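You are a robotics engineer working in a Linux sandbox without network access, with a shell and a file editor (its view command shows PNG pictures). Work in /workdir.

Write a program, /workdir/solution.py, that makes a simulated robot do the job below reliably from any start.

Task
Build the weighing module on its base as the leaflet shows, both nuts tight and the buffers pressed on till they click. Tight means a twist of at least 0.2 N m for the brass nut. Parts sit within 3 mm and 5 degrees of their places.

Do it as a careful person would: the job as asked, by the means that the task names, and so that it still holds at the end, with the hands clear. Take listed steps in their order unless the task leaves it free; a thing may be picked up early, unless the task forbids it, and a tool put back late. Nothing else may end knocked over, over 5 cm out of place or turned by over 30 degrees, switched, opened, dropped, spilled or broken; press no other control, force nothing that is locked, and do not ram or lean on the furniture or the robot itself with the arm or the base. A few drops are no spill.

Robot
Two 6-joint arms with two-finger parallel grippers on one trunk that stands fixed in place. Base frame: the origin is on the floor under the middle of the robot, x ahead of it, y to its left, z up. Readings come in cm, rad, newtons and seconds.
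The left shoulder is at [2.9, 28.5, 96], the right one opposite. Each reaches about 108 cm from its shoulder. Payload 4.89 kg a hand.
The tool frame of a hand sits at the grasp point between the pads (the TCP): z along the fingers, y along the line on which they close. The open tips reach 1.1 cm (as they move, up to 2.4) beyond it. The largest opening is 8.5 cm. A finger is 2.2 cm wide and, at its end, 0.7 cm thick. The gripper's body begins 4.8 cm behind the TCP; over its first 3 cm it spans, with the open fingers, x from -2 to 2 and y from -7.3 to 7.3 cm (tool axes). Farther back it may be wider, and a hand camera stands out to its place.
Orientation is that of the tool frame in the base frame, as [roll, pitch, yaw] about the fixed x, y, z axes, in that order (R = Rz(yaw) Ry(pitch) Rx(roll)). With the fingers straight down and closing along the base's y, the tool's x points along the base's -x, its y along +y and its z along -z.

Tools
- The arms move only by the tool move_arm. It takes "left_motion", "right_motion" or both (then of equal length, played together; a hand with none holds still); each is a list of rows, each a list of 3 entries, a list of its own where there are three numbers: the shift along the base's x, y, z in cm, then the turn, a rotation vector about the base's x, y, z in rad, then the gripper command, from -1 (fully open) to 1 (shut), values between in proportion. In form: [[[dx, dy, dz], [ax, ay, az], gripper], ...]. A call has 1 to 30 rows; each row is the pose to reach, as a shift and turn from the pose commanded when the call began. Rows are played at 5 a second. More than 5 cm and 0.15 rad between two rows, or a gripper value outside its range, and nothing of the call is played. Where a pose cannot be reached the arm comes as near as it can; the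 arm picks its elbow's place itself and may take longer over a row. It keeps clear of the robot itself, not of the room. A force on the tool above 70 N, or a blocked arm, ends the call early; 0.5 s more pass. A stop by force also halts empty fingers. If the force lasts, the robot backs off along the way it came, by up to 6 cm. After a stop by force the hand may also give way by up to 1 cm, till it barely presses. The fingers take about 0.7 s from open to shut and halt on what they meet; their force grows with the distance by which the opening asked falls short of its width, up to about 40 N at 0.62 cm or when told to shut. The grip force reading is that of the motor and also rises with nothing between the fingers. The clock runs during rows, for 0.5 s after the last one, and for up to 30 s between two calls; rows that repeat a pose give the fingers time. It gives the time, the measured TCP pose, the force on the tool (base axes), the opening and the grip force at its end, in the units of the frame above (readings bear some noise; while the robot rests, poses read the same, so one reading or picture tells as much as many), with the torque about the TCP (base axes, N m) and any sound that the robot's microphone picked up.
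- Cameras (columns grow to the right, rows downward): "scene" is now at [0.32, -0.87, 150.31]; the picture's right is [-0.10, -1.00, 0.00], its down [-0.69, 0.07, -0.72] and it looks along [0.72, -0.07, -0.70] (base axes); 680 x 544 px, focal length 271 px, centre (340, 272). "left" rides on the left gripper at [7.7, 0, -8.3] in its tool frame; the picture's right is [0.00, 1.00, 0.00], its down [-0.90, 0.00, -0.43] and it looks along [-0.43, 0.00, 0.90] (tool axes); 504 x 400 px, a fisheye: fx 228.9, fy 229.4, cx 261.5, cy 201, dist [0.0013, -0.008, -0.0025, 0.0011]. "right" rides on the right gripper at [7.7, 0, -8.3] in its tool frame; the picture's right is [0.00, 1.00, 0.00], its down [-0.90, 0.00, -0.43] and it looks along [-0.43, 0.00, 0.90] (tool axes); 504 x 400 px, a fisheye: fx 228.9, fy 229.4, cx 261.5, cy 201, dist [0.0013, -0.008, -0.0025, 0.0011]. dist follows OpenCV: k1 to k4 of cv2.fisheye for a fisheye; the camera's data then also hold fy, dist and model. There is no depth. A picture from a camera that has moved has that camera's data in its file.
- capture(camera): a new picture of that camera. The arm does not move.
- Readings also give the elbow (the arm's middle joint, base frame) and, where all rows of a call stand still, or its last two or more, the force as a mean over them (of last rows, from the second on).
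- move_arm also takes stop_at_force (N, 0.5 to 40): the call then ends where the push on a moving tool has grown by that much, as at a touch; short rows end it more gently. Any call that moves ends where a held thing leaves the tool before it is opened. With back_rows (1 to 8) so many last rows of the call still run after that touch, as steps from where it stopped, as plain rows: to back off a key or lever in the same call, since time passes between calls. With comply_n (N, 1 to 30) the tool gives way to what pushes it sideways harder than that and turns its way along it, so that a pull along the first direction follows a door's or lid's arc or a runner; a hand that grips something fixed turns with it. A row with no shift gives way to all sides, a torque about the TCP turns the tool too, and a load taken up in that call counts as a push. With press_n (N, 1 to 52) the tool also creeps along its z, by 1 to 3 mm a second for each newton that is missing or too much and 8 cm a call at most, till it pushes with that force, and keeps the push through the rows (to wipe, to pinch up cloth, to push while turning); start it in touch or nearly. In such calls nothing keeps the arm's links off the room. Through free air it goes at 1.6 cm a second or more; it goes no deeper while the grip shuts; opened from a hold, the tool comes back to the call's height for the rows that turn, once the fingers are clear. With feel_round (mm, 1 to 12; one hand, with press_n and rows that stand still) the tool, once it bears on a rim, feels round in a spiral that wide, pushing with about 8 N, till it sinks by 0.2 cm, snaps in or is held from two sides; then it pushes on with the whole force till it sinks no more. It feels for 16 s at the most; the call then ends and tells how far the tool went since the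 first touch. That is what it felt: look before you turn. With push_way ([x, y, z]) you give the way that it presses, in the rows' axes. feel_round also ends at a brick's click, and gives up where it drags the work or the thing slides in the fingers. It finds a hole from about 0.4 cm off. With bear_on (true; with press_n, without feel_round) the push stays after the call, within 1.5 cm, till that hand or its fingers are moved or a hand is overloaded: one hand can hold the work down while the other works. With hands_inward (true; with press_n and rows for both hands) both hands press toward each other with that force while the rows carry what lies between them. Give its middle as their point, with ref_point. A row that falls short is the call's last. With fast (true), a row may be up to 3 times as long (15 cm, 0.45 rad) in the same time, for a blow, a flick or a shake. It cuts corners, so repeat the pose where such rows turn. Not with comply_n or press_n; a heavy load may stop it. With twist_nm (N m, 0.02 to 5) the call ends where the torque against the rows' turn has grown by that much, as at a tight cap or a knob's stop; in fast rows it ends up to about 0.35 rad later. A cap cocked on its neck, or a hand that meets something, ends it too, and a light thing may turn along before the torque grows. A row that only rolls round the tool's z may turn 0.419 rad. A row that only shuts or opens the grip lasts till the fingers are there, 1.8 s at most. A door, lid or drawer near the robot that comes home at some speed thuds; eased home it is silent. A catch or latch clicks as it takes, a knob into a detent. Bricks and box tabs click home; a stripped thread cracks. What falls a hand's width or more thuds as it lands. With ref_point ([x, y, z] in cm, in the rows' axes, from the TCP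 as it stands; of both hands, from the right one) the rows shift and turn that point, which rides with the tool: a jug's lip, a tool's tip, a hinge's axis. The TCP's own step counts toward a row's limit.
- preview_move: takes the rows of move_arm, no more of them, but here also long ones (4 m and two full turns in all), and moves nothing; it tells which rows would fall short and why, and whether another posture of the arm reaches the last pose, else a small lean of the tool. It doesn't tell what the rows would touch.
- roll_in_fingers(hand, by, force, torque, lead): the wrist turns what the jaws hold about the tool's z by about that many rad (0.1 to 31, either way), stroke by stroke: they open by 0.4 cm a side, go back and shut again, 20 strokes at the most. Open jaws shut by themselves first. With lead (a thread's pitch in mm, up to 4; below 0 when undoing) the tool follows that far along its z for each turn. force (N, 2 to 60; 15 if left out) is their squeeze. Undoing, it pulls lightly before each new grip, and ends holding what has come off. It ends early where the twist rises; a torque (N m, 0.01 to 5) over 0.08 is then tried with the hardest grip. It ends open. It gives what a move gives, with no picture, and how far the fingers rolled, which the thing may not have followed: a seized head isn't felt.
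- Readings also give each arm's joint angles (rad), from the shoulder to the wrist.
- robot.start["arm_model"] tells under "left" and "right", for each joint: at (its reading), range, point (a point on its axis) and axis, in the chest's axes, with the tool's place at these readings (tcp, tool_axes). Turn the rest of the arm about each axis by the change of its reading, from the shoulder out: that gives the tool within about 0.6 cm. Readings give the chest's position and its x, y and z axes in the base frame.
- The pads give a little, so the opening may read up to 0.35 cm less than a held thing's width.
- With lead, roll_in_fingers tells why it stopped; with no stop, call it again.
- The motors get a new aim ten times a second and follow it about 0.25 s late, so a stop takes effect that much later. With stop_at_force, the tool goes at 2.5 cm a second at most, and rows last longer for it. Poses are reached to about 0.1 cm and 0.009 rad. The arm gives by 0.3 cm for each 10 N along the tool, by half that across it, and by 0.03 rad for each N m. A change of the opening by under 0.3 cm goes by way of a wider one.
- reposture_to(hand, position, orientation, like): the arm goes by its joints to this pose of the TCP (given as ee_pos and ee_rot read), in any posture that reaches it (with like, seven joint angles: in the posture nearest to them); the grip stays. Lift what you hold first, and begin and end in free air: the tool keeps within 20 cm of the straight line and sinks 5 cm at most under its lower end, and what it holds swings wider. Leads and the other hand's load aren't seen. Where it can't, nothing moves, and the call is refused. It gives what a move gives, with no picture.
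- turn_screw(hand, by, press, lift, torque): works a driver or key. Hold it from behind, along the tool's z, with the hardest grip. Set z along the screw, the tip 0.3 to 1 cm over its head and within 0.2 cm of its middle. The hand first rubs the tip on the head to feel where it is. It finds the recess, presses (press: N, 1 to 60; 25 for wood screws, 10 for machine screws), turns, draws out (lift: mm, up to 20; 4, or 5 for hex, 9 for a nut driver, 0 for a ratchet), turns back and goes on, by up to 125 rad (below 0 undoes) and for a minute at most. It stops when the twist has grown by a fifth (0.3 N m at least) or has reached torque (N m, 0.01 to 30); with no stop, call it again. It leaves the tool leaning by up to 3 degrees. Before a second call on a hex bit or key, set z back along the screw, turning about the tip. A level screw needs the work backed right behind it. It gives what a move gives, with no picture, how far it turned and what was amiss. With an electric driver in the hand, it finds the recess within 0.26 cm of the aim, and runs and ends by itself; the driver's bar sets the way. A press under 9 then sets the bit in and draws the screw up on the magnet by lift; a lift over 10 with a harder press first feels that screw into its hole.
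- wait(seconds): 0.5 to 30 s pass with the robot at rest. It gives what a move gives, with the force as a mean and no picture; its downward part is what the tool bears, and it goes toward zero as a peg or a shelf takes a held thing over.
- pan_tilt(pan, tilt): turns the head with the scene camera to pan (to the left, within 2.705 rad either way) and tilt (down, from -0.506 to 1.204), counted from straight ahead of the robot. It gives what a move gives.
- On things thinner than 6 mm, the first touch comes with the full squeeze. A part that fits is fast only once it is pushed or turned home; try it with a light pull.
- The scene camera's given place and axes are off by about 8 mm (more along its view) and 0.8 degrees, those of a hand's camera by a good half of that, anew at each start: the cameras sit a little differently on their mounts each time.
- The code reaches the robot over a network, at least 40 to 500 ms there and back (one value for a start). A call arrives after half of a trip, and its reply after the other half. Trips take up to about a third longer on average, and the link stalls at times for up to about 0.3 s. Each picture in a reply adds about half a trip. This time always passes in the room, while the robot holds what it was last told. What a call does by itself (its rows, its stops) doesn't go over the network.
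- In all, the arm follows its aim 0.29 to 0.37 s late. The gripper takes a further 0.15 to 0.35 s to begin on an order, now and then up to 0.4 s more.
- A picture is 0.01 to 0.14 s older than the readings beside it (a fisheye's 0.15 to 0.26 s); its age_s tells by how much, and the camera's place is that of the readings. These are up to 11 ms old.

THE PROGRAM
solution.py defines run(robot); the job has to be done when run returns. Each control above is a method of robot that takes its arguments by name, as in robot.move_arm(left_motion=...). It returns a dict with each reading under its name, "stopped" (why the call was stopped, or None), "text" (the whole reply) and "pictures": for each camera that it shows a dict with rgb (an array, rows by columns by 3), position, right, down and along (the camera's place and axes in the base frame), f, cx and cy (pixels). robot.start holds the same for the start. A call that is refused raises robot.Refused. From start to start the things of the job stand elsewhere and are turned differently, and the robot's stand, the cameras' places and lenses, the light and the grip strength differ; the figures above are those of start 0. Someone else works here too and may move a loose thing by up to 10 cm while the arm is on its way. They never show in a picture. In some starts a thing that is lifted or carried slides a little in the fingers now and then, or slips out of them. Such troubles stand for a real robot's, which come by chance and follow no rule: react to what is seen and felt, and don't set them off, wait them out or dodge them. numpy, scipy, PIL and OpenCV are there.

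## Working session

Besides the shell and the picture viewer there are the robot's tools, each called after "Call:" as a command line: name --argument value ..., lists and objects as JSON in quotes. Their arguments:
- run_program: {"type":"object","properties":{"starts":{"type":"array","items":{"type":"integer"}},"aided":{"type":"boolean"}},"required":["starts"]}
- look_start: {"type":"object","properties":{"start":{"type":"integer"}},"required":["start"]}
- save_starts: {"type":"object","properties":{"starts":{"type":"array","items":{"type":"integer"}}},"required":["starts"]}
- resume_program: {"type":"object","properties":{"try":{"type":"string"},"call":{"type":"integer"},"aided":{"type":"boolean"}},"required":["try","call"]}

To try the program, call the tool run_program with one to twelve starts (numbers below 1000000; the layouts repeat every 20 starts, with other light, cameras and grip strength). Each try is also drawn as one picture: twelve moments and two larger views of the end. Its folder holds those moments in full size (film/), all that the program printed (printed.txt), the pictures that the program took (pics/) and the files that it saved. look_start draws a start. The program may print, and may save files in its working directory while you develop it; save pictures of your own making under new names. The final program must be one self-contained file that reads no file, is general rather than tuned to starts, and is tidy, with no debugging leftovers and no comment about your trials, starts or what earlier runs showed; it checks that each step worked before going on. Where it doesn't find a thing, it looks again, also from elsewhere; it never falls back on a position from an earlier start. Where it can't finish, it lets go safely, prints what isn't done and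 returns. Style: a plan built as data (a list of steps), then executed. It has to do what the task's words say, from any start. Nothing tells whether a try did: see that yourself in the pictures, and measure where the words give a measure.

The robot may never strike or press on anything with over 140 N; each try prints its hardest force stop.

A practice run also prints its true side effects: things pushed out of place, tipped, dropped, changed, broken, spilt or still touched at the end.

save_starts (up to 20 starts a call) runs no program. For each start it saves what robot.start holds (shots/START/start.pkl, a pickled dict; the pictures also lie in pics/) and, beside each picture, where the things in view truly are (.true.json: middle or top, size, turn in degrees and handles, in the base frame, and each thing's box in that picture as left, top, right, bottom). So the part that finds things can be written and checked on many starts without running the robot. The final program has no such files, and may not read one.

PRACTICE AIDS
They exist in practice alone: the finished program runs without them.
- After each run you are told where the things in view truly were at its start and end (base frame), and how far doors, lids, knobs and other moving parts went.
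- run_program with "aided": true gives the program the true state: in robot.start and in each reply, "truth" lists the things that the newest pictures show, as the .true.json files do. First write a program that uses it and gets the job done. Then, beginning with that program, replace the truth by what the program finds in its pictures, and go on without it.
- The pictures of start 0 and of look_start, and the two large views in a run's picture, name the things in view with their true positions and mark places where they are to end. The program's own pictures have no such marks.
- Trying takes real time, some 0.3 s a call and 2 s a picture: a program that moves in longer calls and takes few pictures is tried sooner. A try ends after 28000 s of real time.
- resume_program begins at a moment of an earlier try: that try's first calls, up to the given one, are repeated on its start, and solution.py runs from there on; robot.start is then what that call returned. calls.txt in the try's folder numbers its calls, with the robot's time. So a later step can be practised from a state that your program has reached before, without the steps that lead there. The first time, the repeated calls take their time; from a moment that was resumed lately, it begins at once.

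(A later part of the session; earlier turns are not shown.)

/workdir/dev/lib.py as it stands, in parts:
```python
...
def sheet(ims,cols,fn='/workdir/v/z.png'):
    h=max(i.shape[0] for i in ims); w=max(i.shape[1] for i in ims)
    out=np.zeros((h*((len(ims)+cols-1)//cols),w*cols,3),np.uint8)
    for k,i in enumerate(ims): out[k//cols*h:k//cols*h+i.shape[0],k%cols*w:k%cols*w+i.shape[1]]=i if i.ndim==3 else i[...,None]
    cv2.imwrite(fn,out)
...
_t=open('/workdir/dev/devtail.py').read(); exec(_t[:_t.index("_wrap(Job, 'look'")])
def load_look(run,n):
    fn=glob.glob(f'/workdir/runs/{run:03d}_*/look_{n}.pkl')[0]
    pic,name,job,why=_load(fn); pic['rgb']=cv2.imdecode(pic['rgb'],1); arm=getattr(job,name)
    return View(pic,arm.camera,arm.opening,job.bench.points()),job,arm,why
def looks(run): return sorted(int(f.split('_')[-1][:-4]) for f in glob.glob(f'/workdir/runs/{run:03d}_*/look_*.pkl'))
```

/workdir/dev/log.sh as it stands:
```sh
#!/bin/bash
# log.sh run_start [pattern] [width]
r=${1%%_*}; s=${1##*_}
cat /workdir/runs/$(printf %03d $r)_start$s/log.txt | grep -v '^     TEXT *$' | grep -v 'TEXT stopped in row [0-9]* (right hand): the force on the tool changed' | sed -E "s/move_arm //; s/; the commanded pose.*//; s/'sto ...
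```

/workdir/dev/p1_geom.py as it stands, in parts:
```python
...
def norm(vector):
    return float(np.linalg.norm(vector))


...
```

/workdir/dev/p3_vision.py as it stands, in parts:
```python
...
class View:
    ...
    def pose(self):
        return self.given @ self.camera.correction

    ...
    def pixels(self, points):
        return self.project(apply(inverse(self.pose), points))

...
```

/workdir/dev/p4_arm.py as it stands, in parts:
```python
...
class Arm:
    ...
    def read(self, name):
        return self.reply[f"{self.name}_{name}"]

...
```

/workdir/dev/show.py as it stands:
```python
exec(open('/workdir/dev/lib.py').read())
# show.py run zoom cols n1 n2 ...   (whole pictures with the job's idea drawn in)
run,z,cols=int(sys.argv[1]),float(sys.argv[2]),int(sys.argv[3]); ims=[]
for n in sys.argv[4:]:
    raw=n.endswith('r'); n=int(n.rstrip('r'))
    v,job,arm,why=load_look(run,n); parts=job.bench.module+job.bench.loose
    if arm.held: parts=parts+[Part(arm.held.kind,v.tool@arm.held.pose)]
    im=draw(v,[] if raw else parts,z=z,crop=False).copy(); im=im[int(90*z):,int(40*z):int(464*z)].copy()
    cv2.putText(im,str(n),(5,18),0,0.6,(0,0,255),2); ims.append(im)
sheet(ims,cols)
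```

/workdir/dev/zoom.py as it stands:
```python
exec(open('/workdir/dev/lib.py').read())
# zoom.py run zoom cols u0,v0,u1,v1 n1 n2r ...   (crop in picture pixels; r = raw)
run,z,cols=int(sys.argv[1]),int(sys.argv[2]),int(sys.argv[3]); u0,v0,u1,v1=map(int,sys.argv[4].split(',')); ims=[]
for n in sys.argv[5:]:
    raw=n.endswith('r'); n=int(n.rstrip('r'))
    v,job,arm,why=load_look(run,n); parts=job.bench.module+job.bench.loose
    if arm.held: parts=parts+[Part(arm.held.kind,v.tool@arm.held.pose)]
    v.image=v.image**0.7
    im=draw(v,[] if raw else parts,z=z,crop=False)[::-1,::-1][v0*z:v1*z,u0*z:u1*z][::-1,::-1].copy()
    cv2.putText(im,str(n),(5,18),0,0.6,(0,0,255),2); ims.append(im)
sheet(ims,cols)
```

```bash
cd /workdir; dev/log.sh 16_12 . 220 | sed -n '/== load cell/,/\[76\]/p'; dev/log.sh 16_3 . 220 | sed -n '/== load cell/,/== lower nut/p'
```

```text
== load cell (checkpoint 62)
  choose right direct load cell (74.32,18.11,74.03) yaw 142.2 tilt 0.0 cost 0.19 lean 0.00 w 3.0 open 4.8
  [63] t=179.3 r n=15  p=[74.44, 18.07, 81.52] r=[3.14, 0.003, 2.485] F=[0.04, 0.15, -0.55] M=[0.01, 0.01, 0.0] w=4.23 g=0.1  
  [64] t=181.1 r n=2  p=[74.44, 18.07, 81.54] r=[3.14, 0.004, 2.477] F=[0.15, 0.18, -0.08] M=[0.0, -0.02, 0.02] w=4.81 g=0.1  
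  [65] look right for sight
  truth load cell [74.3, 18.1, 76.5] yaw 142.0 tilt 0
  sight True (74.40,18.15,74.03) yaw 142.2 tilt 0.0
  [66] t=184.2 r n=3  p=[74.45, 18.19, 81.65] r=[3.14, 0.004, 2.477] F=[-0.03, -0.1, 0.15] M=[-0.04, 0.01, -0.02] w=4.81 g=0.0  
  [67] t=188.5 r n=16 {saf: 8} p=[74.32, 18.19, 76.74] r=[-3.138, -0.003, 2.477] F=[-0.03, 0.01, -0.01] M=[-0.02, 0.04, 0.02] w=4.81 g=0.1  
  [68] look right for sight
  truth load cell [74.3, 18.1, 76.5] yaw 142.0 tilt 0
  sight True (74.41,18.16,74.03) yaw 142.1 tilt 0.0
  [69] t=191.8 r n=2  p=[74.31, 18.19, 76.75] r=[-3.138, -0.004, 2.484] F=[-0.08, -0.29, 0.33] M=[0.11, 0.28, 0.07] w=2.95 g=31.6  
  [70] t=193.9 r n=5  p=[74.3, 18.09, 78.75] r=[-3.138, -0.004, 2.484] F=[-0.12, -0.02, -1.87] M=[-0.02, 0.01, -0.01] w=2.95 g=32.9  
  pick True 2.95
== line_up load cell (checkpoint 70)
  [71] t=196.3 r n=22  p=[77.54, 12.44, 84.36] r=[3.138, 0.0, 2.951] F=[-0.3, 0.3, -0.2] M=[-0.04, -0.03, -0.02] w=0.0 g=21.4 row 8: the held thing left the tool
     TEXT row 8: the held thing left the tool
!! Trouble in travel at call 71: the hand was stopped on its way: row 8: the held thing left the tool
load cell: the hand was stopped on its way: row 8: the held thing left the tool
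  [72] t=198.2 r n=4  p=[77.08, 12.34, 89.31] r=[3.138, -0.002, 2.939] F=[-0.14, -0.12, 0.33] M=[-0.01, 0.02, -0.03] w=0.0 g=21.4  
  [73] t=200.6 r n=2  p=[77.09, 12.35, 89.31] r=[3.138, -0.002, 2.939] F=[0.05, -0.12, 0.02] M=[-0.01, -0.01, 0.0] w=8.52 g=0.0  
  [74] t=202.9 r n=6  p=[77.27, 11.61, 91.9] r=[-3.14, 0.0, 3.134] F=[0.02, -0.01, -0.13] M=[-0.01, 0.03, 0.02] w=8.52 g=0.1  
  [75] look right for look_from
  truth load cell [71.5, 14.8, 75.5] yaw 143.0 tilt 90
  loose: carrier (98.2,17.8) 133 s0.90; buffer (89.9,-24.8) 0 s0.91; buffer (104.9,-26.1) 0 s0.79; pan (82.7,-45.4) 135 s0.71; nut (73.5,-29.3) -0 s0.91; buffer (80.3,-30.4) 0 s0.80; nut (75.0,-20.7) -0 s0.85; buffer (80
  choose right direct load cell (72.47,15.81,74.03) yaw -36.8 tilt 0.0 cost 0.18 lean 0.00 w 3.0 open 4.8
  [76] t=208.8 r n=11  p=[72.47, 15.82, 81.46] r=[-3.14, 0.0, 2.498] F=[0.44, 0.38, -0.31] M=[0.0, -0.01, 0.02] w=8.52 g=0.1  
== load cell (checkpoint 61)
  choose right direct load cell (69.81,11.61,74.01) yaw 120.2 tilt 0.0 cost 0.23 lean 0.00 w 3.0 open 4.8
  [62] t=151.3 r n=21  p=[69.8, 11.61, 81.73] r=[-3.138, 0.0, -1.045] F=[0.2, 0.15, -0.35] M=[0.0, -0.02, 0.02] w=4.25 g=0.0  
  [63] t=152.8 r n=2  p=[69.79, 11.61, 81.73] r=[-3.138, 0.0, -1.045] F=[-0.02, 0.04, -0.1] M=[-0.01, -0.02, 0.0] w=4.82 g=0.1  
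  [64] look right for sight
  truth load cell [69.7, 11.7, 76.5] yaw 120.0 tilt 0
  sight True (69.65,11.73,74.01) yaw 120.4 tilt 0.0
  [65] t=155.3 r n=3  p=[69.67, 11.78, 81.63] r=[3.14, 0.007, -1.037] F=[-0.14, -0.16, -0.08] M=[0.0, 0.01, -0.01] w=4.82 g=0.0  
  [66] t=159.3 r n=16 {saf: 8} p=[69.61, 11.57, 76.59] r=[-3.138, 0.0, -1.045] F=[0.03, -0.17, 0.06] M=[0.0, 0.02, -0.02] w=4.82 g=0.1  
  [67] look right for sight
  truth load cell [69.7, 11.7, 76.5] yaw 120.0 tilt 0
  sight True (69.65,11.74,74.01) yaw 120.5 tilt 0.0
  [68] t=161.3 r n=3 {saf: 8} p=[69.66, 11.72, 76.61] r=[3.138, -0.005, -1.037] F=[0.13, 0.01, 0.14] M=[0.06, 0.01, -0.01] w=4.82 g=0.0  
  [69] t=163.7 r n=2  p=[69.66, 11.72, 76.62] r=[3.138, -0.005, -1.037] F=[0.13, 0.17, 0.26] M=[0.12, 0.09, 0.05] w=3.02 g=39.9  
  [70] t=165.4 r n=5  p=[69.68, 11.77, 78.64] r=[3.138, -0.005, -1.037] F=[-0.02, -0.09, -2.0] M=[-0.02, 0.04, -0.03] w=3.02 g=39.6  
  pick True 3.02
== line_up load cell (checkpoint 70)
  [71] t=170.7 r n=23  p=[81.23, -7.6, 84.12] r=[3.14, 0.007, 2.496] F=[-0.1, 0.4, -1.7] M=[0.0, -0.05, -0.04] w=3.02 g=39.8  
  [72] t=173.6 r n=10  p=[85.16, -14.08, 84.14] r=[3.141, 0.002, 1.576] F=[0.24, -0.03, -2.15] M=[0.02, 0.0, 0.03] w=3.02 g=40.5  
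  [73] look right for measure_hold
  truth load cell [85.2, -14.0, 84.0] yaw -90.0 tilt 0
  hold moved [ 0.074  0.011 -0.032] [0.    0.001 0.001] agree 0.55 0.43 centre [ 85.14 -14.03  84.07]
  [74] t=175.2 r n=3  p=[85.16, -14.07, 82.88] r=[-3.14, 0.002, 1.572] F=[0.4, 0.01, -2.19] M=[-0.01, 0.05, 0.0] w=3.02 g=40.0  
  [75] look right for measure_hold
  truth load cell [85.2, -14.0, 82.8] yaw -90.0 tilt 0
  hold moved [ 0.003 -0.    -0.02 ] [ 0.    -0.    -0.001] agree 0.57 0.43 centre [ 85.12 -14.02  82.9 ]
  [76] t=176.9 r n=3  p=[85.17, -14.08, 82.52] r=[-3.14, 0.002, 1.572] F=[-0.02, 0.0, -1.84] M=[0.0, 0.02, -0.01] w=3.02 g=39.4  
  [77] t=180.2 r n=23 {saf: 6} p=[85.15, -14.0, 80.84] r=[-3.14, 0.002, 1.572] F=[0.5, 1.5, -1.8] M=[0.02, -0.01, -0.01] w=3.02 g=40.1 row 14: FORCE
  lower gap 1.88
  [78] t=198.5 r n=2 {'press_n': 10, 'feel_round': 3} p=[84.94, -14.18, 78.99] r=[3.138, -0.007, 1.527] F=[0.16, 0.83, 4.87] M=[-0.06, 0.03, 0.06] w=3.02 g=40.1  {'the right tool went since the first touch': [-0.24, -0.1
     TEXT the right tool went since the first touch: [-0.24, -0.15, -0.03]
  [79] t=199.8 r n=3 {saf: 6} p=[85.06, -14.19, 78.99] r=[-3.135, -0.009, 1.561] F=[2.2, 13.26, 2.71] M=[0.25, -0.12, -0.1] w=3.02 g=39.8  
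  [80] t=201.0 r n=5 {saf: 3} p=[85.06, -14.19, 78.99] r=[-3.136, -0.009, 1.562] F=[0.8, 2.1, -0.3] M=[0.0, -0.03, 0.02] w=3.02 g=40.2 row 3: FORCE
  fitted, off home [-0.08  -0.102  0.032] [ 0.01   0.006 -0.011]
  [81] t=202.5 r n=2  p=[85.06, -14.19, 78.99] r=[-3.136, -0.009, 1.562] F=[-0.11, 0.06, 0.14] M=[0.0, 0.05, 0.0] w=4.24 g=0.0  
  [82] t=204.6 r n=7  p=[85.14, -14.24, 85.05] r=[-3.136, -0.009, 1.562] F=[0.24, 0.09, -0.08] M=[0.0, -0.02, 0.0] w=4.24 g=0.1  
  [83] look right for inspect
  truth load cell [85.1, -14.1, 78.9] yaw -90.0 tilt 0
  [84] t=208.8 r n=16  p=[88.1, -14.28, 89.03] r=[3.14, 0.002, 3.063] F=[0.07, 0.05, 0.13] M=[0.01, -0.01, 0.0] w=4.24 g=0.1  
  [85] look right for look_from
  truth load cell [85.1, -14.1, 78.9] yaw -90.0 tilt 0
  inspect load cell err (0.08,-0.12,0.09) yaw -0.4 tilt 0.5 [0.67 1.   0.72 1.  ] in base frame (-1.92,-0.12,2.40) yaw -0.4 tilt 0.0 world (85.00,-14.12,76.41) yaw -90.2 tilt 0.0
== lower nut (checkpoint 85)
```

```bash
cd /workdir; dev/log.sh 16_3 '==|inspect .* err|fitted|gap|Trouble|choose|roll_in|base moved|hold moved' 170 | sed -n '/== lower nut/,/== buffer 1/p' | grep -v line_up;  dev/log.sh 16_3 . 200 | sed -n '/== line_up buffer 1/,/== buffer 2/p' | grep -v -E 'truth|look'
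```

```text
== lower nut (checkpoint 85)
  choose right direct brass nut (67.72,-19.19,74.01) yaw -0.0 tilt 0.0 cost 0.02 lean 0.00 w 2.65 open 4.5
  hold moved [-0.057  0.01  -0.007] [ 0. -0.  0.] agree 0.92 0.66 centre [84.96 -8.76 82.28]
  base moved (0.03,-0.11,0.00) yaw 0.6 tilt 0.0
  hold moved [ 0.005  0.002 -0.009] [ 0. -0. -0.] agree 0.92 0.66 centre [84.91 -8.86 81.11]
  lower gap 0.60
  [103] t=311.5 roll_in_fingers r n=0 {'hand': 'right', 'by': 31, 'lead': 1.0, 'torque': 0.3} p=[85.04, -8.85, 81.64] r=[-3.141, 0.016, 0.677] F=[0.03, 0.06, 0.17] M=[-0.
  [104] t=374.9 roll_in_fingers r n=0 {'hand': 'right', 'by': 31, 'lead': 1.0, 'torque': 0.3} p=[85.07, -8.84, 81.46] r=[-3.128, 0.005, 0.674] F=[-0.01, -0.01, 0.03] M=[0
  [105] t=398.6 roll_in_fingers r n=0 {'hand': 'right', 'by': 31, 'lead': 1.0, 'torque': 0.3} p=[85.02, -8.81, 81.4] r=[-3.138, -0.012, 2.068] F=[-0.07, -0.03, 0.19] M=[0
  fitted, off home [0.086 0.057 0.166] [ 0.014 -0.009  2.661]
  inspect lower nut err (-0.01,0.04,0.07) yaw -0.0 tilt 0.0 [0.92 1.   0.89 1.  ] in base frame (-7.21,0.04,4.60) yaw -0.0 tilt 0.0 world (84.97,-8.85,78.61) yaw -89.2 ti
== upper spacer (checkpoint 112)
  choose left MOVE spacer block (92.56,13.36,74.01) yaw 102.9 tilt 0.0 cost 0.18 lean 0.00 w 3.0 open 4.8
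  hold moved [ 0.03  -0.04   0.002] [ 0.    -0.003 -0.003] agree 0.92 0.75 centre [72.89  2.91 77.13]
  choose right direct spacer block (73.00,3.00,74.01) yaw 157.5 tilt 0.0 cost 0.12 lean 0.00 w 3.0 open 4.8
  hold moved [ 0.001  0.011 -0.019] [ 0.    -0.001  0.   ] agree 0.94 0.75 centre [ 84.79 -18.38  84.01]
  hold moved [ 0.011  0.003 -0.011] [ 0.    -0.001 -0.   ] agree 0.95 0.75 centre [ 84.8  -18.29  82.87]
  lower gap 0.05
  fitted, off home [0.089 0.04  0.05 ] [-0.003 -0.001  0.   ]
  inspect upper spacer err (0.03,0.02,0.08) yaw -0.1 tilt 0.0 [0.92 0.92 0.81 0.93] in base frame (2.21,-0.13,4.60) yaw -0.5 tilt 0.0 world (84.93,-18.27,78.61) yaw -89.6
== carrier (checkpoint 150)
  choose right direct pan carrier (82.67,4.04,74.01) yaw 98.3 tilt 0.0 cost 0.20 lean 0.00 w 3.0 open 4.8
  hold moved [ 0.02   0.015 -0.074] [ 0.    -0.006 -0.002] agree 0.87 0.51 centre [ 84.86 -19.42  84.38]
  hold moved [-0.001  0.004 -0.03 ] [ 0.    -0.004 -0.   ] agree 0.88 0.51 centre [ 84.84 -19.44  83.27]
  lower gap 0.11
  fitted, off home [-0.007  0.122  0.153] [-0.007  0.003  0.002]
  inspect carrier err (-0.09,-0.04,0.09) yaw 0.2 tilt 0.4 [0.94 0.76 0.86 1.  ] in base frame (3.19,-0.21,5.60) yaw -0.2 tilt 0.0 world (84.86,-19.24,79.61) yaw -89.3 til
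== upper nut (checkpoint 171)
  choose right MOVE brass nut (96.28,-18.19,74.01) yaw 0.0 tilt 0.0 cost 0.42 lean 0.10 w 2.65 open 4.5
  hold moved [-0.004  0.005 -0.014] [-0. -0.  0.] agree 0.96 0.64 centre [ 93.22 -32.04  77.28]
  choose right direct brass nut (93.00,-32.00,74.01) yaw 0.0 tilt 0.0 cost 0.01 lean 0.00 w 2.65 open 4.5
  hold moved [-0.008  0.001 -0.004] [-0.  0. -0.] agree 0.84 0.64 centre [ 84.86 -19.39  84.23]
  hold moved [ 0.003  0.003 -0.009] [-0. -0. -0.] agree 0.83 0.64 centre [ 84.87 -19.39  83.19]
  lower gap 0.60
  [204] t=658.7 roll_in_fingers r n=0 {'hand': 'right', 'by': 31, 'lead': 1.0, 'torque': 0.3} p=[84.94, -19.27, 83.62] r=[3.126, 0.009, 0.676] F=[0.18, 0.06, -0.04] M=[0.
  [205] t=722.1 roll_in_fingers r n=0 {'hand': 'right', 'by': 31, 'lead': 1.0, 'torque': 0.3} p=[84.98, -19.25, 83.39] r=[3.126, 0.003, 0.674] F=[0.41, 0.03, 0.13] M=[-0.
  [206] t=746.6 roll_in_fingers r n=0 {'hand': 'right', 'by': 31, 'lead': 1.0, 'torque': 0.3} p=[84.96, -19.28, 83.35] r=[-3.132, 0.005, 2.693] F=[-0.03, 0.13, 0.08] M=[0
  fitted, off home [0.039 0.088 0.073] [-0.    -0.011 -2.673]
  inspect upper nut err (-0.05,0.01,0.09) yaw 0.0 tilt 0.0 [0.85 1.   0.92 1.  ] in base frame (3.23,-0.16,6.60) yaw -0.4 tilt 0.0 world (84.90,-19.29,80.61) yaw -89.5 ti
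== buffer 1 (checkpoint 213)
== line_up buffer 1 (checkpoint 221)
  [222] t=776.8 r n=13  p=[89.23, -24.17, 86.37] r=[3.137, -0.002, -3.129] F=[-0.08, 0.44, 0.04] M=[-0.01, 0.02, 0.03] w=1.72 g=39.9  
  hold moved [-0.088 -0.     0.001] [-0. -0.  0.] agree 0.96 0.64 centre [ 89.3  -24.15  84.94]
  [224] t=778.3 r n=3  p=[89.24, -24.29, 85.22] r=[3.14, 0.005, -3.129] F=[0.23, -0.28, -0.37] M=[0.02, 0.01, 0.01] w=1.72 g=39.7  
  hold moved [ 0.004  0.001 -0.001] [-0.  0. -0.] agree 0.96 0.64 centre [ 89.37 -24.31  83.79]
  [226] t=779.9 r n=3  p=[89.28, -24.19, 85.02] r=[3.14, 0.005, -3.129] F=[-0.06, 0.0, 0.13] M=[-0.03, -0.02, 0.0] w=1.72 g=39.7  
  [227] t=783.6 r n=15 {saf: 6} p=[89.43, -24.21, 83.53] r=[-3.135, -0.005, -3.129] F=[1.2, -0.2, 3.1] M=[-0.11, 0.01, 0.03] w=1.72 g=39.6  {'heard': 'snap'}
  lower gap -0.05
  [228] t=784.8 r n=2 {'press_n': 14} p=[89.43, -24.22, 83.53] r=[-3.136, -0.005, -3.129] F=[-0.86, -0.9, 10.33] M=[-0.08, 0.09, 0.05] w=1.72 g=39.8  
  [229] t=785.9 r n=2 {'press_n': 22} p=[89.43, -24.22, 83.52] r=[-3.136, -0.003, -3.129] F=[-3.42, -1.31, 18.66] M=[-0.02, 0.13, 0.02] w=1.72 g=39.7  
  [230] t=787.0 r n=2 {'press_n': 30} p=[89.44, -24.22, 83.49] r=[-3.138, 0.002, -3.127] F=[-6.09, -2.02, 26.73] M=[-0.01, 0.13, 0.05] w=1.72 g=39.8  
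  [231] t=788.2 r n=2 {'press_n': 38} p=[89.52, -24.2, 83.12] r=[-3.138, 0.003, -3.127] F=[-5.9, -2.01, 29.81] M=[-0.01, 0.11, 0.04] w=1.72 g=39.8  
  [232] t=789.3 r n=2 {'press_n': 2} p=[89.52, -24.2, 83.11] r=[-3.138, 0.004, -3.129] F=[-0.13, -1.58, 13.23] M=[0.0, -0.18, 0.02] w=1.72 g=40.1  
  [233] t=790.9 r n=9 {saf: 6} p=[89.52, -24.2, 83.11] r=[-3.138, 0.004, -3.129] F=[3.9, -0.2, 0.2] M=[0.01, -0.02, 0.04] w=1.72 g=39.8 row 5: FORCE
  fitted, off home [ 0.24  -0.004 -0.47 ] [-0.003 -0.004  0.001]
  [234] t=792.8 r n=2  p=[89.52, -24.2, 83.1] r=[-3.138, 0.004, -3.129] F=[0.3, -0.18, 0.07] M=[0.0, -0.02, 0.0] w=3.07 g=0.1  
  [235] t=794.6 r n=5  p=[89.38, -24.18, 87.0] r=[-3.141, -0.003, -3.129] F=[-0.34, 0.04, -0.09] M=[-0.03, 0.02, -0.01] w=3.07 g=0.0  
  [237] t=798.9 r n=17  p=[89.59, -21.28, 92.25] r=[3.14, -0.005, -1.632] F=[-0.02, 0.03, -0.21] M=[0.01, 0.01, 0.0] w=3.07 g=0.0  
  inspect buffer 1 err (0.01,-0.01,0.10) yaw -0.0 tilt 0.0 [0.93 1.   0.8  1.  ] in base frame (8.22,4.27,6.60) yaw -0.2 tilt 0.0 world (89.40,-24.21,80.61) yaw -89.3 tilt 0.0
== buffer 2 (checkpoint 238)
```

View /workdir/runs/016_start3/film.png

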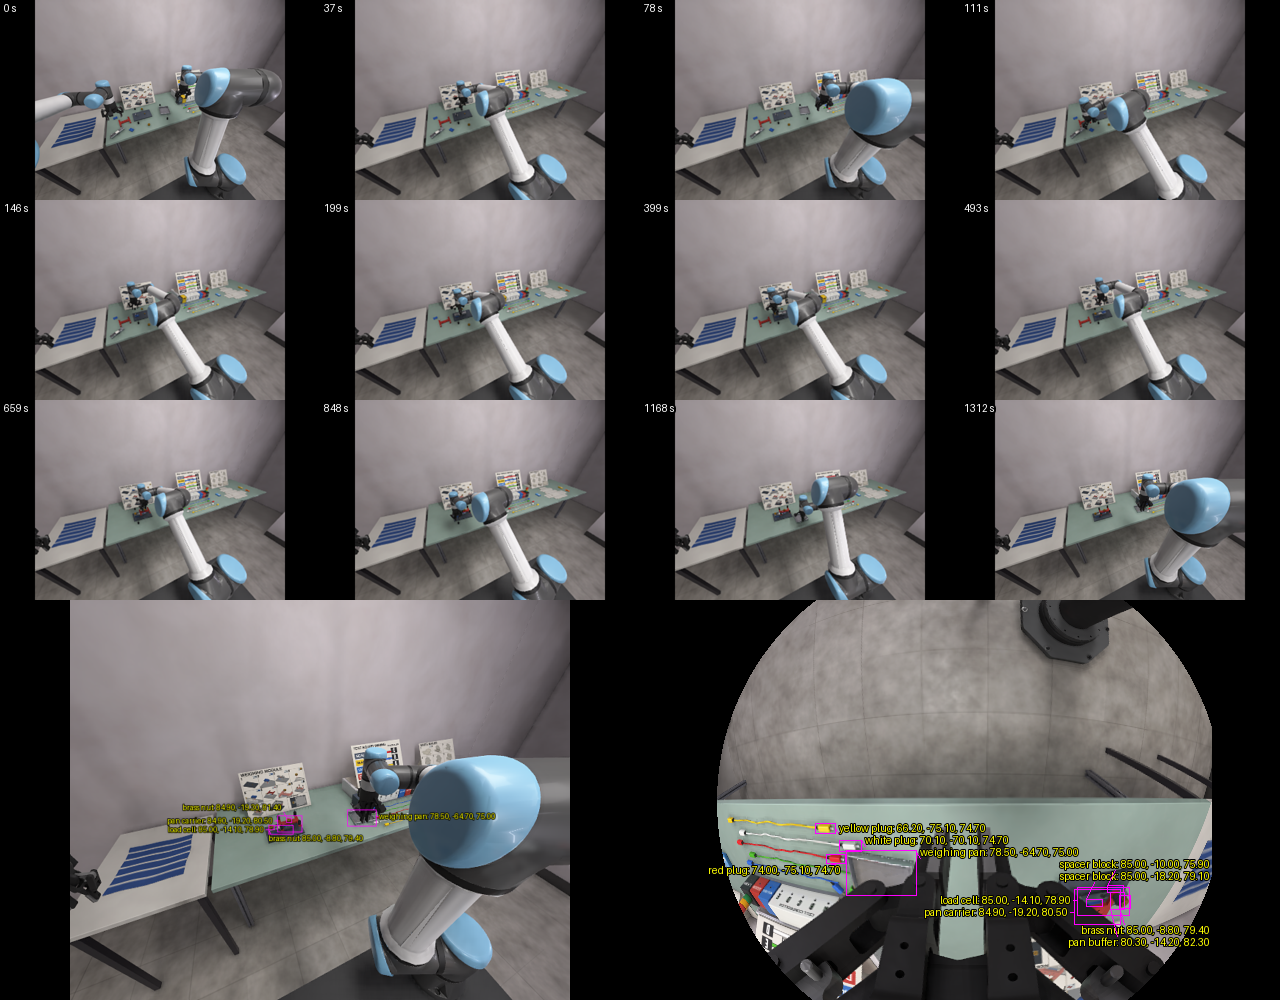

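```bash
cd /workdir; dev/log.sh 16_3 . 330 | grep -E "^  \[(9[6-9]|10[0-9]|20[0-9])\]" | sed -E 's/ w=.* g=[0-9.]+//; s/\{.hand.*0.3\}//' | cut -c1-250;  dev/log.sh 16_3 . 220 | sed -n '/== line_up buffer 2/,/== pan/p' | grep -E "heard|gap|fitted|press_n': 1[04]|inspect b|Trouble|truth pan buffer.*8[23]\.[0-9]\]|==" | sed -E 's/ r=.[^F]*F/ F/; s/ M=.* g=[0-9.]+//' | cut -c1-200
```

```text
  [96] t=232.3 r n=3  p=[84.99, -8.87, 82.97] r=[3.142, 0.005, -0.616] F=[0.09, -0.08, -0.86] M=[0.01, -0.01, 0.02]  
  [97] look right for measure_hold
  [98] t=233.9 r n=3  p=[84.96, -8.87, 82.66] r=[3.142, 0.005, -0.616] F=[-0.15, -0.02, -0.8] M=[0.0, 0.0, 0.03]  
  [99] t=236.4 r n=15 {saf: 6} p=[84.97, -8.81, 81.84] r=[-3.141, -0.002, -0.607] F=[0.3, 1.0, 0.9] M=[-0.01, 0.05, 0.06] row 9: FORCE
  [100] t=241.3 r n=21 {'press_n': 5, 'twist_nm': 0.15} p=[85.1, -8.85, 81.78] r=[3.14, 0.0, 2.941] F=[1.2, -0.9, 4.2] M=[-0.11, -0.12, 0.04]  
  [101] t=245.2 r n=16 {'press_n': 5, 'twist_nm': 0.15} p=[84.95, -8.87, 81.74] r=[3.137, 0.0, 0.863] F=[2.1, 0.0, 4.7] M=[0.03, 0.07, -0.04]  
  [102] t=247.7 r n=9 {saf: 6} p=[84.96, -8.87, 81.75] r=[3.137, 0.002, 0.864] F=[-0.9, -0.3, -1.5] M=[-0.03, 0.02, -0.01] row 9: FORCE
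  [103] t=311.5 roll_in_fingers r n=0  p=[85.04, -8.85, 81.64] r=[-3.141, 0.016, 0.677] F=[0.03, 0.06, 0.17] M=[-0.02, 0.02, -0.02]  {'fingers rolled': 15.882, 'strokes': 6}
  [104] t=374.9 roll_in_fingers r n=0  p=[85.07, -8.84, 81.46] r=[-3.128, 0.005, 0.674] F=[-0.01, -0.01, 0.03] M=[0.03, -0.04, 0.0]  {'fingers rolled': 15.708, 'strokes': 6}
  [105] t=398.6 roll_in_fingers r n=0  p=[85.02, -8.81, 81.4] r=[-3.138, -0.012, 2.068] F=[-0.07, -0.03, 0.19] M=[0.02, 0.01, 0.0] the twist at the wrist rose to the torque asked for {'fingers rolled': 1.431, 'strokes': 3}
  [106] t=400.3 r n=2  p=[85.02, -8.81, 81.41] r=[-3.138, -0.012, 2.068] F=[0.03, 0.06, 0.12] M=[0.1, -0.25, 0.0]  
  [107] t=401.4 r n=2  p=[85.01, -8.8, 81.41] r=[-3.138, -0.012, 2.047] F=[-0.1, 0.3, 0.4] M=[0.03, -0.05, 0.36]  
  [108] t=403.0 r n=2  p=[85.01, -8.81, 81.4] r=[-3.138, -0.014, 2.037] F=[0.02, 0.01, 0.04] M=[0.03, 0.03, 0.02]  
  [109] t=404.7 r n=5  p=[85.08, -8.82, 85.37] r=[-3.138, -0.014, 2.037] F=[-0.21, -0.02, 0.18] M=[-0.01, -0.03, -0.02]  
  [200] t=585.1 r n=15 {saf: 6} p=[84.94, -19.27, 83.89] r=[3.14, 0.005, -0.93] F=[-0.1, 0.1, -0.2] M=[0.04, -0.03, 0.01] row 8: FORCE
  [201] t=590.0 r n=21 {'press_n': 5, 'twist_nm': 0.15} p=[84.97, -19.32, 83.84] r=[3.14, 0.005, 2.616] F=[1.8, -0.3, 3.4] M=[-0.06, -0.13, 0.02]  
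  [202] t=594.0 r n=15 {'press_n': 5, 'twist_nm': 0.15} p=[84.91, -19.32, 83.83] r=[3.138, 0.004, 0.672] F=[-2.2, -1.6, 3.8] M=[0.05, 0.02, 0.02]  
  [203] t=596.4 r n=9 {saf: 6} p=[84.91, -19.32, 83.83] r=[3.138, 0.002, 0.67] F=[-0.1, -1.4, -1.5] M=[0.0, 0.02, -0.03] row 9: FORCE
  [204] t=658.7 roll_in_fingers r n=0  p=[84.94, -19.27, 83.62] r=[3.126, 0.009, 0.676] F=[0.18, 0.06, -0.04] M=[0.0, -0.01, 0.04]  {'fingers rolled': 15.708, 'strokes': 6}
  [205] t=722.1 roll_in_fingers r n=0  p=[84.98, -19.25, 83.39] r=[3.126, 0.003, 0.674] F=[0.41, 0.03, 0.13] M=[-0.01, 0.02, 0.06]  {'fingers rolled': 15.708, 'strokes': 6}
  [206] t=746.6 roll_in_fingers r n=0  p=[84.96, -19.28, 83.35] r=[-3.132, 0.005, 2.693] F=[-0.03, 0.13, 0.08] M=[0.02, 0.0, 0.04] the twist at the wrist rose to the torque asked for {'fingers rolled': 1.85, 'strokes': 3}
  [207] t=748.4 r n=2  p=[84.96, -19.28, 83.36] r=[-3.134, 0.005, 2.695] F=[-0.17, 0.06, 0.01] M=[-0.2, 0.06, 0.05]  
  [208] t=749.5 r n=2  p=[84.96, -19.28, 83.36] r=[-3.135, 0.005, 2.677] F=[-0.4, -0.5, 0.1] M=[-0.03, 0.0, 0.34]  
  [209] t=751.0 r n=2  p=[84.96, -19.28, 83.36] r=[-3.135, 0.005, 2.669] F=[0.01, 0.06, -0.1] M=[-0.03, -0.02, 0.01]  
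== line_up buffer 2 (checkpoint 246)
  truth pan buffer [80.4, -24.3, 83.8] yaw 7.0 tilt 0
  lower gap 0.80
  [253] t=828.7 r n=2 {'press_n': 10, 'feel_round': 3} p=[80.4, -24.23, 83.57] F=[2.0, -0.5, 5.6] row 2: SANK
     TEXT the right tool went since the first touch: [0.15, -0.02, -0.79] | heard: snap | row 2: SANK
  [254] t=829.8 r n=2 {'press_n': 14} p=[80.4, -24.24, 83.56] F=[-3.96, -0.76, 13.14]  
  fitted, off home [ 0.247  0.006 -0.641] [-0.004  0.005 -0.001]
  truth pan buffer [89.4, -24.2, 82.1] yaw 163.0 tilt 0; pan buffer [80.4, -24.3, 82.1] yaw 11.0 tilt 0
  truth pan buffer [80.4, -24.3, 82.1] yaw 11.0 tilt 0
  inspect buffer 2 err (-0.01,-0.02,0.11) yaw -0.0 tilt 0.0 [0.81 1.   0.87 1.  ] in base frame (8.16,-4.74,6.60) yaw -0.2 tilt 0.0 world (80.39,-24.25,80.61) yaw -89.4 tilt 0.0
== buffer 3 (checkpoint 264)
== line_up buffer 3 (checkpoint 272)
  truth pan buffer [89.2, -14.3, 83.9] yaw -61.0 tilt 0
  lower gap 0.87
  [279] t=871.5 r n=2 {'press_n': 10, 'feel_round': 3} p=[89.51, -14.16, 83.32] F=[1.35, -0.05, 4.77] row 2: SANK
     TEXT the right tool went since the first touch: [0.09, 0.0, -0.74] | heard: snap | row 2: SANK
  [280] t=872.6 r n=2 {'press_n': 14} p=[89.51, -14.16, 83.31] F=[-1.8, -0.29, 10.77]  
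  fitted, off home [ 0.246  0.02  -0.317] [ 0.003 -0.007 -0.   ]
  truth pan buffer [89.4, -14.2, 82.1] yaw -56.0 tilt 0
  truth pan buffer [89.4, -14.2, 82.1] yaw -56.0 tilt 0; pan buffer [89.4, -24.2, 82.1] yaw 163.0 tilt 0
  inspect buffer 3 err (0.04,0.03,0.10) yaw -0.0 tilt 0.0 [0.92 1.   0.82 1.  ] in base frame (-1.75,4.34,6.60) yaw -0.2 tilt 0.0 world (89.33,-14.23,80.61) yaw -89.4 tilt 0.0
== buffer 4 (checkpoint 290)
  truth pan buffer [99.6, -10.1, 75.5] yaw -158.0 tilt 0; pan buffer [89.4, -14.2, 82.1] yaw -56.0 tilt 0
== line_up buffer 4 (checkpoint 312)
  truth pan buffer [80.2, -14.3, 83.8] yaw -157.0 tilt 1
  lower gap 0.88
  [319] t=942.4 r n=2 {'press_n': 10, 'feel_round': 3} p=[80.44, -14.21, 83.42] F=[-0.4, -0.75, 6.18] row 2: SANK
     TEXT the right tool went since the first touch: [0.17, -0.07, -0.89] | heard: snap | row 2: SANK
  [320] t=943.5 r n=2 {'press_n': 14} p=[80.44, -14.21, 83.42] F=[-2.38, -0.97, 11.55]  
  [325] t=950.5 r n=9 {saf: 6} p=[80.5, -14.24, 83.42] F=[0.7, 0.9, -0.7]  {'heard': 'pop'}
!! Trouble in click at call 326: the pan buffer did not click
== line_up buffer 4 (checkpoint 340)
  truth pan buffer [80.2, -14.3, 83.8] yaw -155.0 tilt 1
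     TEXT heard: snap | row 15: FORCE
  lower gap -0.06
  [347] t=987.0 r n=2 {'press_n': 14} p=[80.43, -14.25, 83.49] F=[-3.43, -0.68, 12.25]  
     TEXT heard: pop | row 8: FORCE
  fitted, off home [ 0.108  0.015 -0.467] [0.001 0.    0.003]
  truth pan buffer [80.3, -14.2, 82.3] yaw -153.0 tilt 0; pan buffer [89.4, -14.2, 82.1] yaw -56.0 tilt 0
  truth pan buffer [80.3, -14.2, 82.3] yaw -153.0 tilt 0; pan buffer [89.4, -14.2, 82.1] yaw -56.0 tilt 0; pan buffer [80.4, -24.3, 82.1] yaw 11.0 tilt 0
  inspect buffer 4 err (-0.10,-0.24,0.24) yaw -0.0 tilt 0.0 [0.68 0.96 0.82 1.  ] in base frame (-2.15,-4.02,6.60) yaw -0.2 tilt 0.0 world (80.34,-14.24,80.61) yaw -89.4 tilt 0.0
== pan (checkpoint 357)
```

```bash
cd /workdir/dev; python - <<'E'
import re
for f in ('lib.py',):
    s=open(f).read()
    s=s.replace("def load_look(run,n):\n    fn=glob.glob(f'/workdir/runs/{run:03d}_*/look_{n}.pkl')[0]","def rundir(run):\n    r,_,s=str(run).partition('_'); return glob.glob(f'/workdir/runs/{int(r):03d}_start{s or \"*\"}')[0]\ndef load_look(run,n):\n    fn=f'{rundir(run)}/look_{n}.pkl'")
    s=s.replace("glob.glob(f'/workdir/runs/{run:03d}_*/look_*.pkl')","glob.glob(f'{rundir(run)}/look_*.pkl')")
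    open(f,'w').write(s)
for f in ('show.py','zoom.py'):
    s=open(f).read().replace("int(sys.argv[1])","sys.argv[1]"); open(f,'w').write(s)
E
./log.sh 16_3 . 200 | sed -n '/== pan/,/\[372\]/p' | grep -v -E '^  \[3(5|6[0-3])' ; python show.py 16_3 1.5 2 371 371r; cp ../v/z.png ../v/a.png; ./log.sh 16_7 'look|choose|sight|Trouble' 150 | sed -n '/\[75\]/,/\[104\]/p'
```

```text
== pan (checkpoint 357)
  choose right direct weighing pan (83.50,-44.87,74.01) yaw 77.1 tilt 0.0 cost 0.21 lean 0.00 w 0.3 open 2.1
  truth weighing pan [82.8, -43.6, 75.0] yaw 167.0 tilt 0
  sight False (83.50,-44.87,74.01) yaw 77.1 tilt 0.0
  choose right direct weighing pan (82.71,-43.60,74.01) yaw 167.1 tilt 0.0 cost 0.01 lean 0.00 w 0.3 open 2.1
  truth weighing pan [82.8, -43.6, 75.0] yaw 167.0 tilt 0
  sight True (82.72,-43.56,74.01) yaw 167.0 tilt 0.0
  [364] t=1016.5 r n=16 {saf: 8} p=[81.35, -49.22, 77.15] r=[-3.14, 0.0, 2.915] F=[-0.1, -0.29, -0.16] M=[0.0, 0.03, 0.01] w=2.09 g=0.1  
  [365] look right for sight
  truth weighing pan [82.8, -43.6, 75.0] yaw 167.0 tilt 0
  sight True (82.69,-43.59,74.01) yaw 167.0 tilt 0.0
  [366] t=1019.1 r n=2  p=[81.44, -49.25, 77.15] r=[-3.14, 0.0, 2.915] F=[-0.13, -0.04, 0.4] M=[-0.05, -0.18, -0.01] w=0.26 g=35.2  
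  [367] t=1020.8 r n=5  p=[81.36, -49.21, 79.17] r=[-3.14, 0.002, 2.915] F=[0.0, 0.51, -2.07] M=[-0.16, 0.02, 0.02] w=0.26 g=35.2  
  pick True 0.26
== line_up pan (checkpoint 367)
  [368] t=1025.8 r n=21  p=[89.92, -19.74, 88.91] r=[3.14, 0.004, -1.564] F=[-0.09, 0.31, -2.1] M=[-0.03, -0.16, -0.01] w=0.26 g=35.2  
  [369] look right for measure_hold
  truth weighing pan [84.1, -19.7, 86.7] yaw -90.0 tilt 1
  hold moved [0.056 0.015 0.056] [ 0.004  0.006 -0.003] agree 0.66 0.56 centre [ 84.   -19.78  86.71]
  base moved (-0.77,0.70,0.00) yaw 0.3 tilt 0.0
  [370] t=1027.6 r n=3  p=[89.95, -19.28, 87.69] r=[3.141, 0.004, -1.555] F=[0.19, 0.08, -2.69] M=[0.02, -0.14, -0.02] w=0.26 g=34.9  
  [371] look right for measure_hold
  truth weighing pan [84.1, -19.3, 85.4] yaw -89.0 tilt 1
  hold moved [-0.003  0.008  0.016] [ 0.001  0.004 -0.002] agree 0.77 0.56 centre [ 84.02 -19.36  85.44]
!! Trouble in track_base at call 371: the base is not where it was
pan: the base is not where it was
  [372] t=1032.7 r n=18  p=[85.53, -40.23, 79.62] r=[3.14, 0.009, 3.138] F=[0.27, -0.08, -2.81] M=[-0.14, 0.04, -0.05] w=0.26 g=35.4  
  [75] look right for look_from
  [78] look left for look_from
  [80] look left for look_from
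  [83] look right for look_from
  [85] look right for look_from
  [87] look right for look_from
  choose right direct load cell (75.28,5.64,74.02) yaw 22.2 tilt 0.0 cost 0.01 lean 0.00 w 3.0 open 4.8
  [90] look right for sight
  sight False (75.28,5.64,74.02) yaw 22.2 tilt 0.0
  [93] look left for look_from
  [95] look left for look_from
  [98] look right for look_from
  [100] look right for look_from
  [102] look right for look_from
  choose right direct load cell (75.26,5.63,74.02) yaw 22.0 tilt 0.0 cost 0.01 lean 0.00 w 3.0 open 4.8
  [104] look right for sight
```

View /workdir/v/a.png

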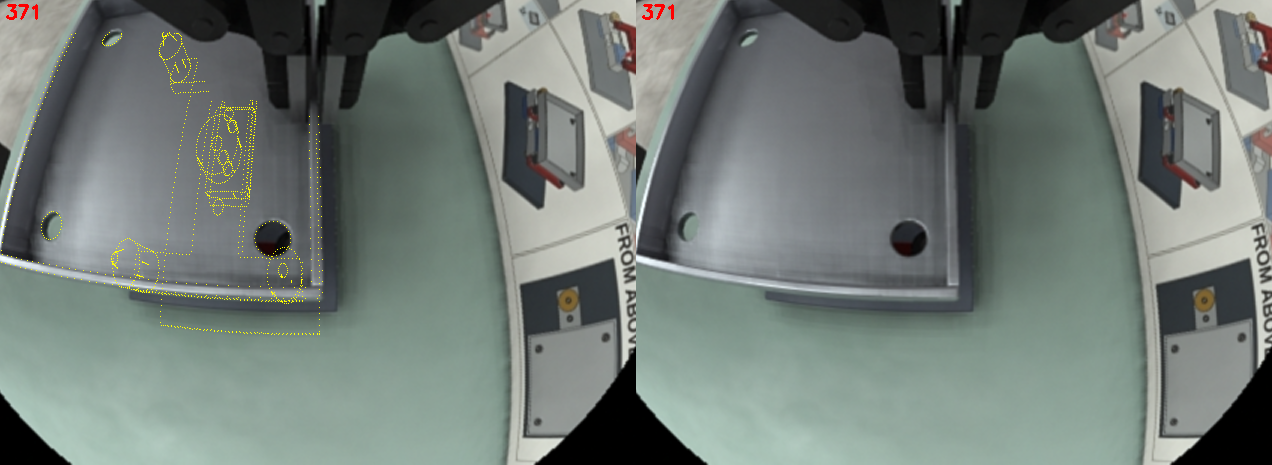

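```bash
cd /workdir/dev; ./log.sh 16_12 'look|choose|sight' 120 | sed -n '/\[75\]/,/\[95\]/p' | tr '\n' ';' | cut -c1-900; python - <<'E'
exec(open('/workdir/dev/lib.py').read())
ims=[]
for run,ns,c in (('16_7',(78,83,90),(74.7,7,75.5)),('16_12',(75,78,83),(71.5,14.8,75.5))):
    for n in ns:
        try: v,job,arm,why=load_look(run,n)
        except: continue
        u=v.pixels(np.array([c]))[0]; r=int(229*8.5/norm(v.pose[:3,3]-c))
        im=np.clip(v.image**0.8*[130,150,140],0,255).astype(np.uint8)[:,:,::-1]
        im=cv2.getRectSubPix(im,(2*r,2*r),(float(u[0]),float(u[1]))); ims.append(cv2.resize(im,(400,400),interpolation=cv2.INTER_CUBIC)[::-1,::-1])
sheet(ims,3)
E
```

```text
  [75] look right for look_from;  choose right direct load cell (72.47,15.81,74.03) yaw -36.8 tilt 0.0 cost 0.18 lean 0.00 w 3.0 open 4.8;  [78] look right for sight;  sight False (72.47,15.81,74.03) yaw -36.8 tilt 0.0;  [81] look left for look_from;  [83] look left for look_from;  [86] look right for look_from;  [88] look right for look_from;  [90] look right for look_from;  choose right direct load cell (72.41,15.85,74.03) yaw 147.0 tilt 0.0 cost 0.17 lean 0.00 w 3.0 open 4.8;  [93] look right for sight;  sight False (72.41,15.85,74.03) yaw 147.0 tilt 0.0;  [96] look left for look_from;  [98] look left for look_from;  [101] look right for look_from;  [103] look right for look_from;  [105] look right for look_from;  choose right direct load cell (72.45,15.85,74.03) yaw 146.8 tilt 0.0 cost 0.17 lean 0.00 w 3.0 open 4.8;  [108] look right for sight;  sight False (72.45,15.85,74.03) yaw 14
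```

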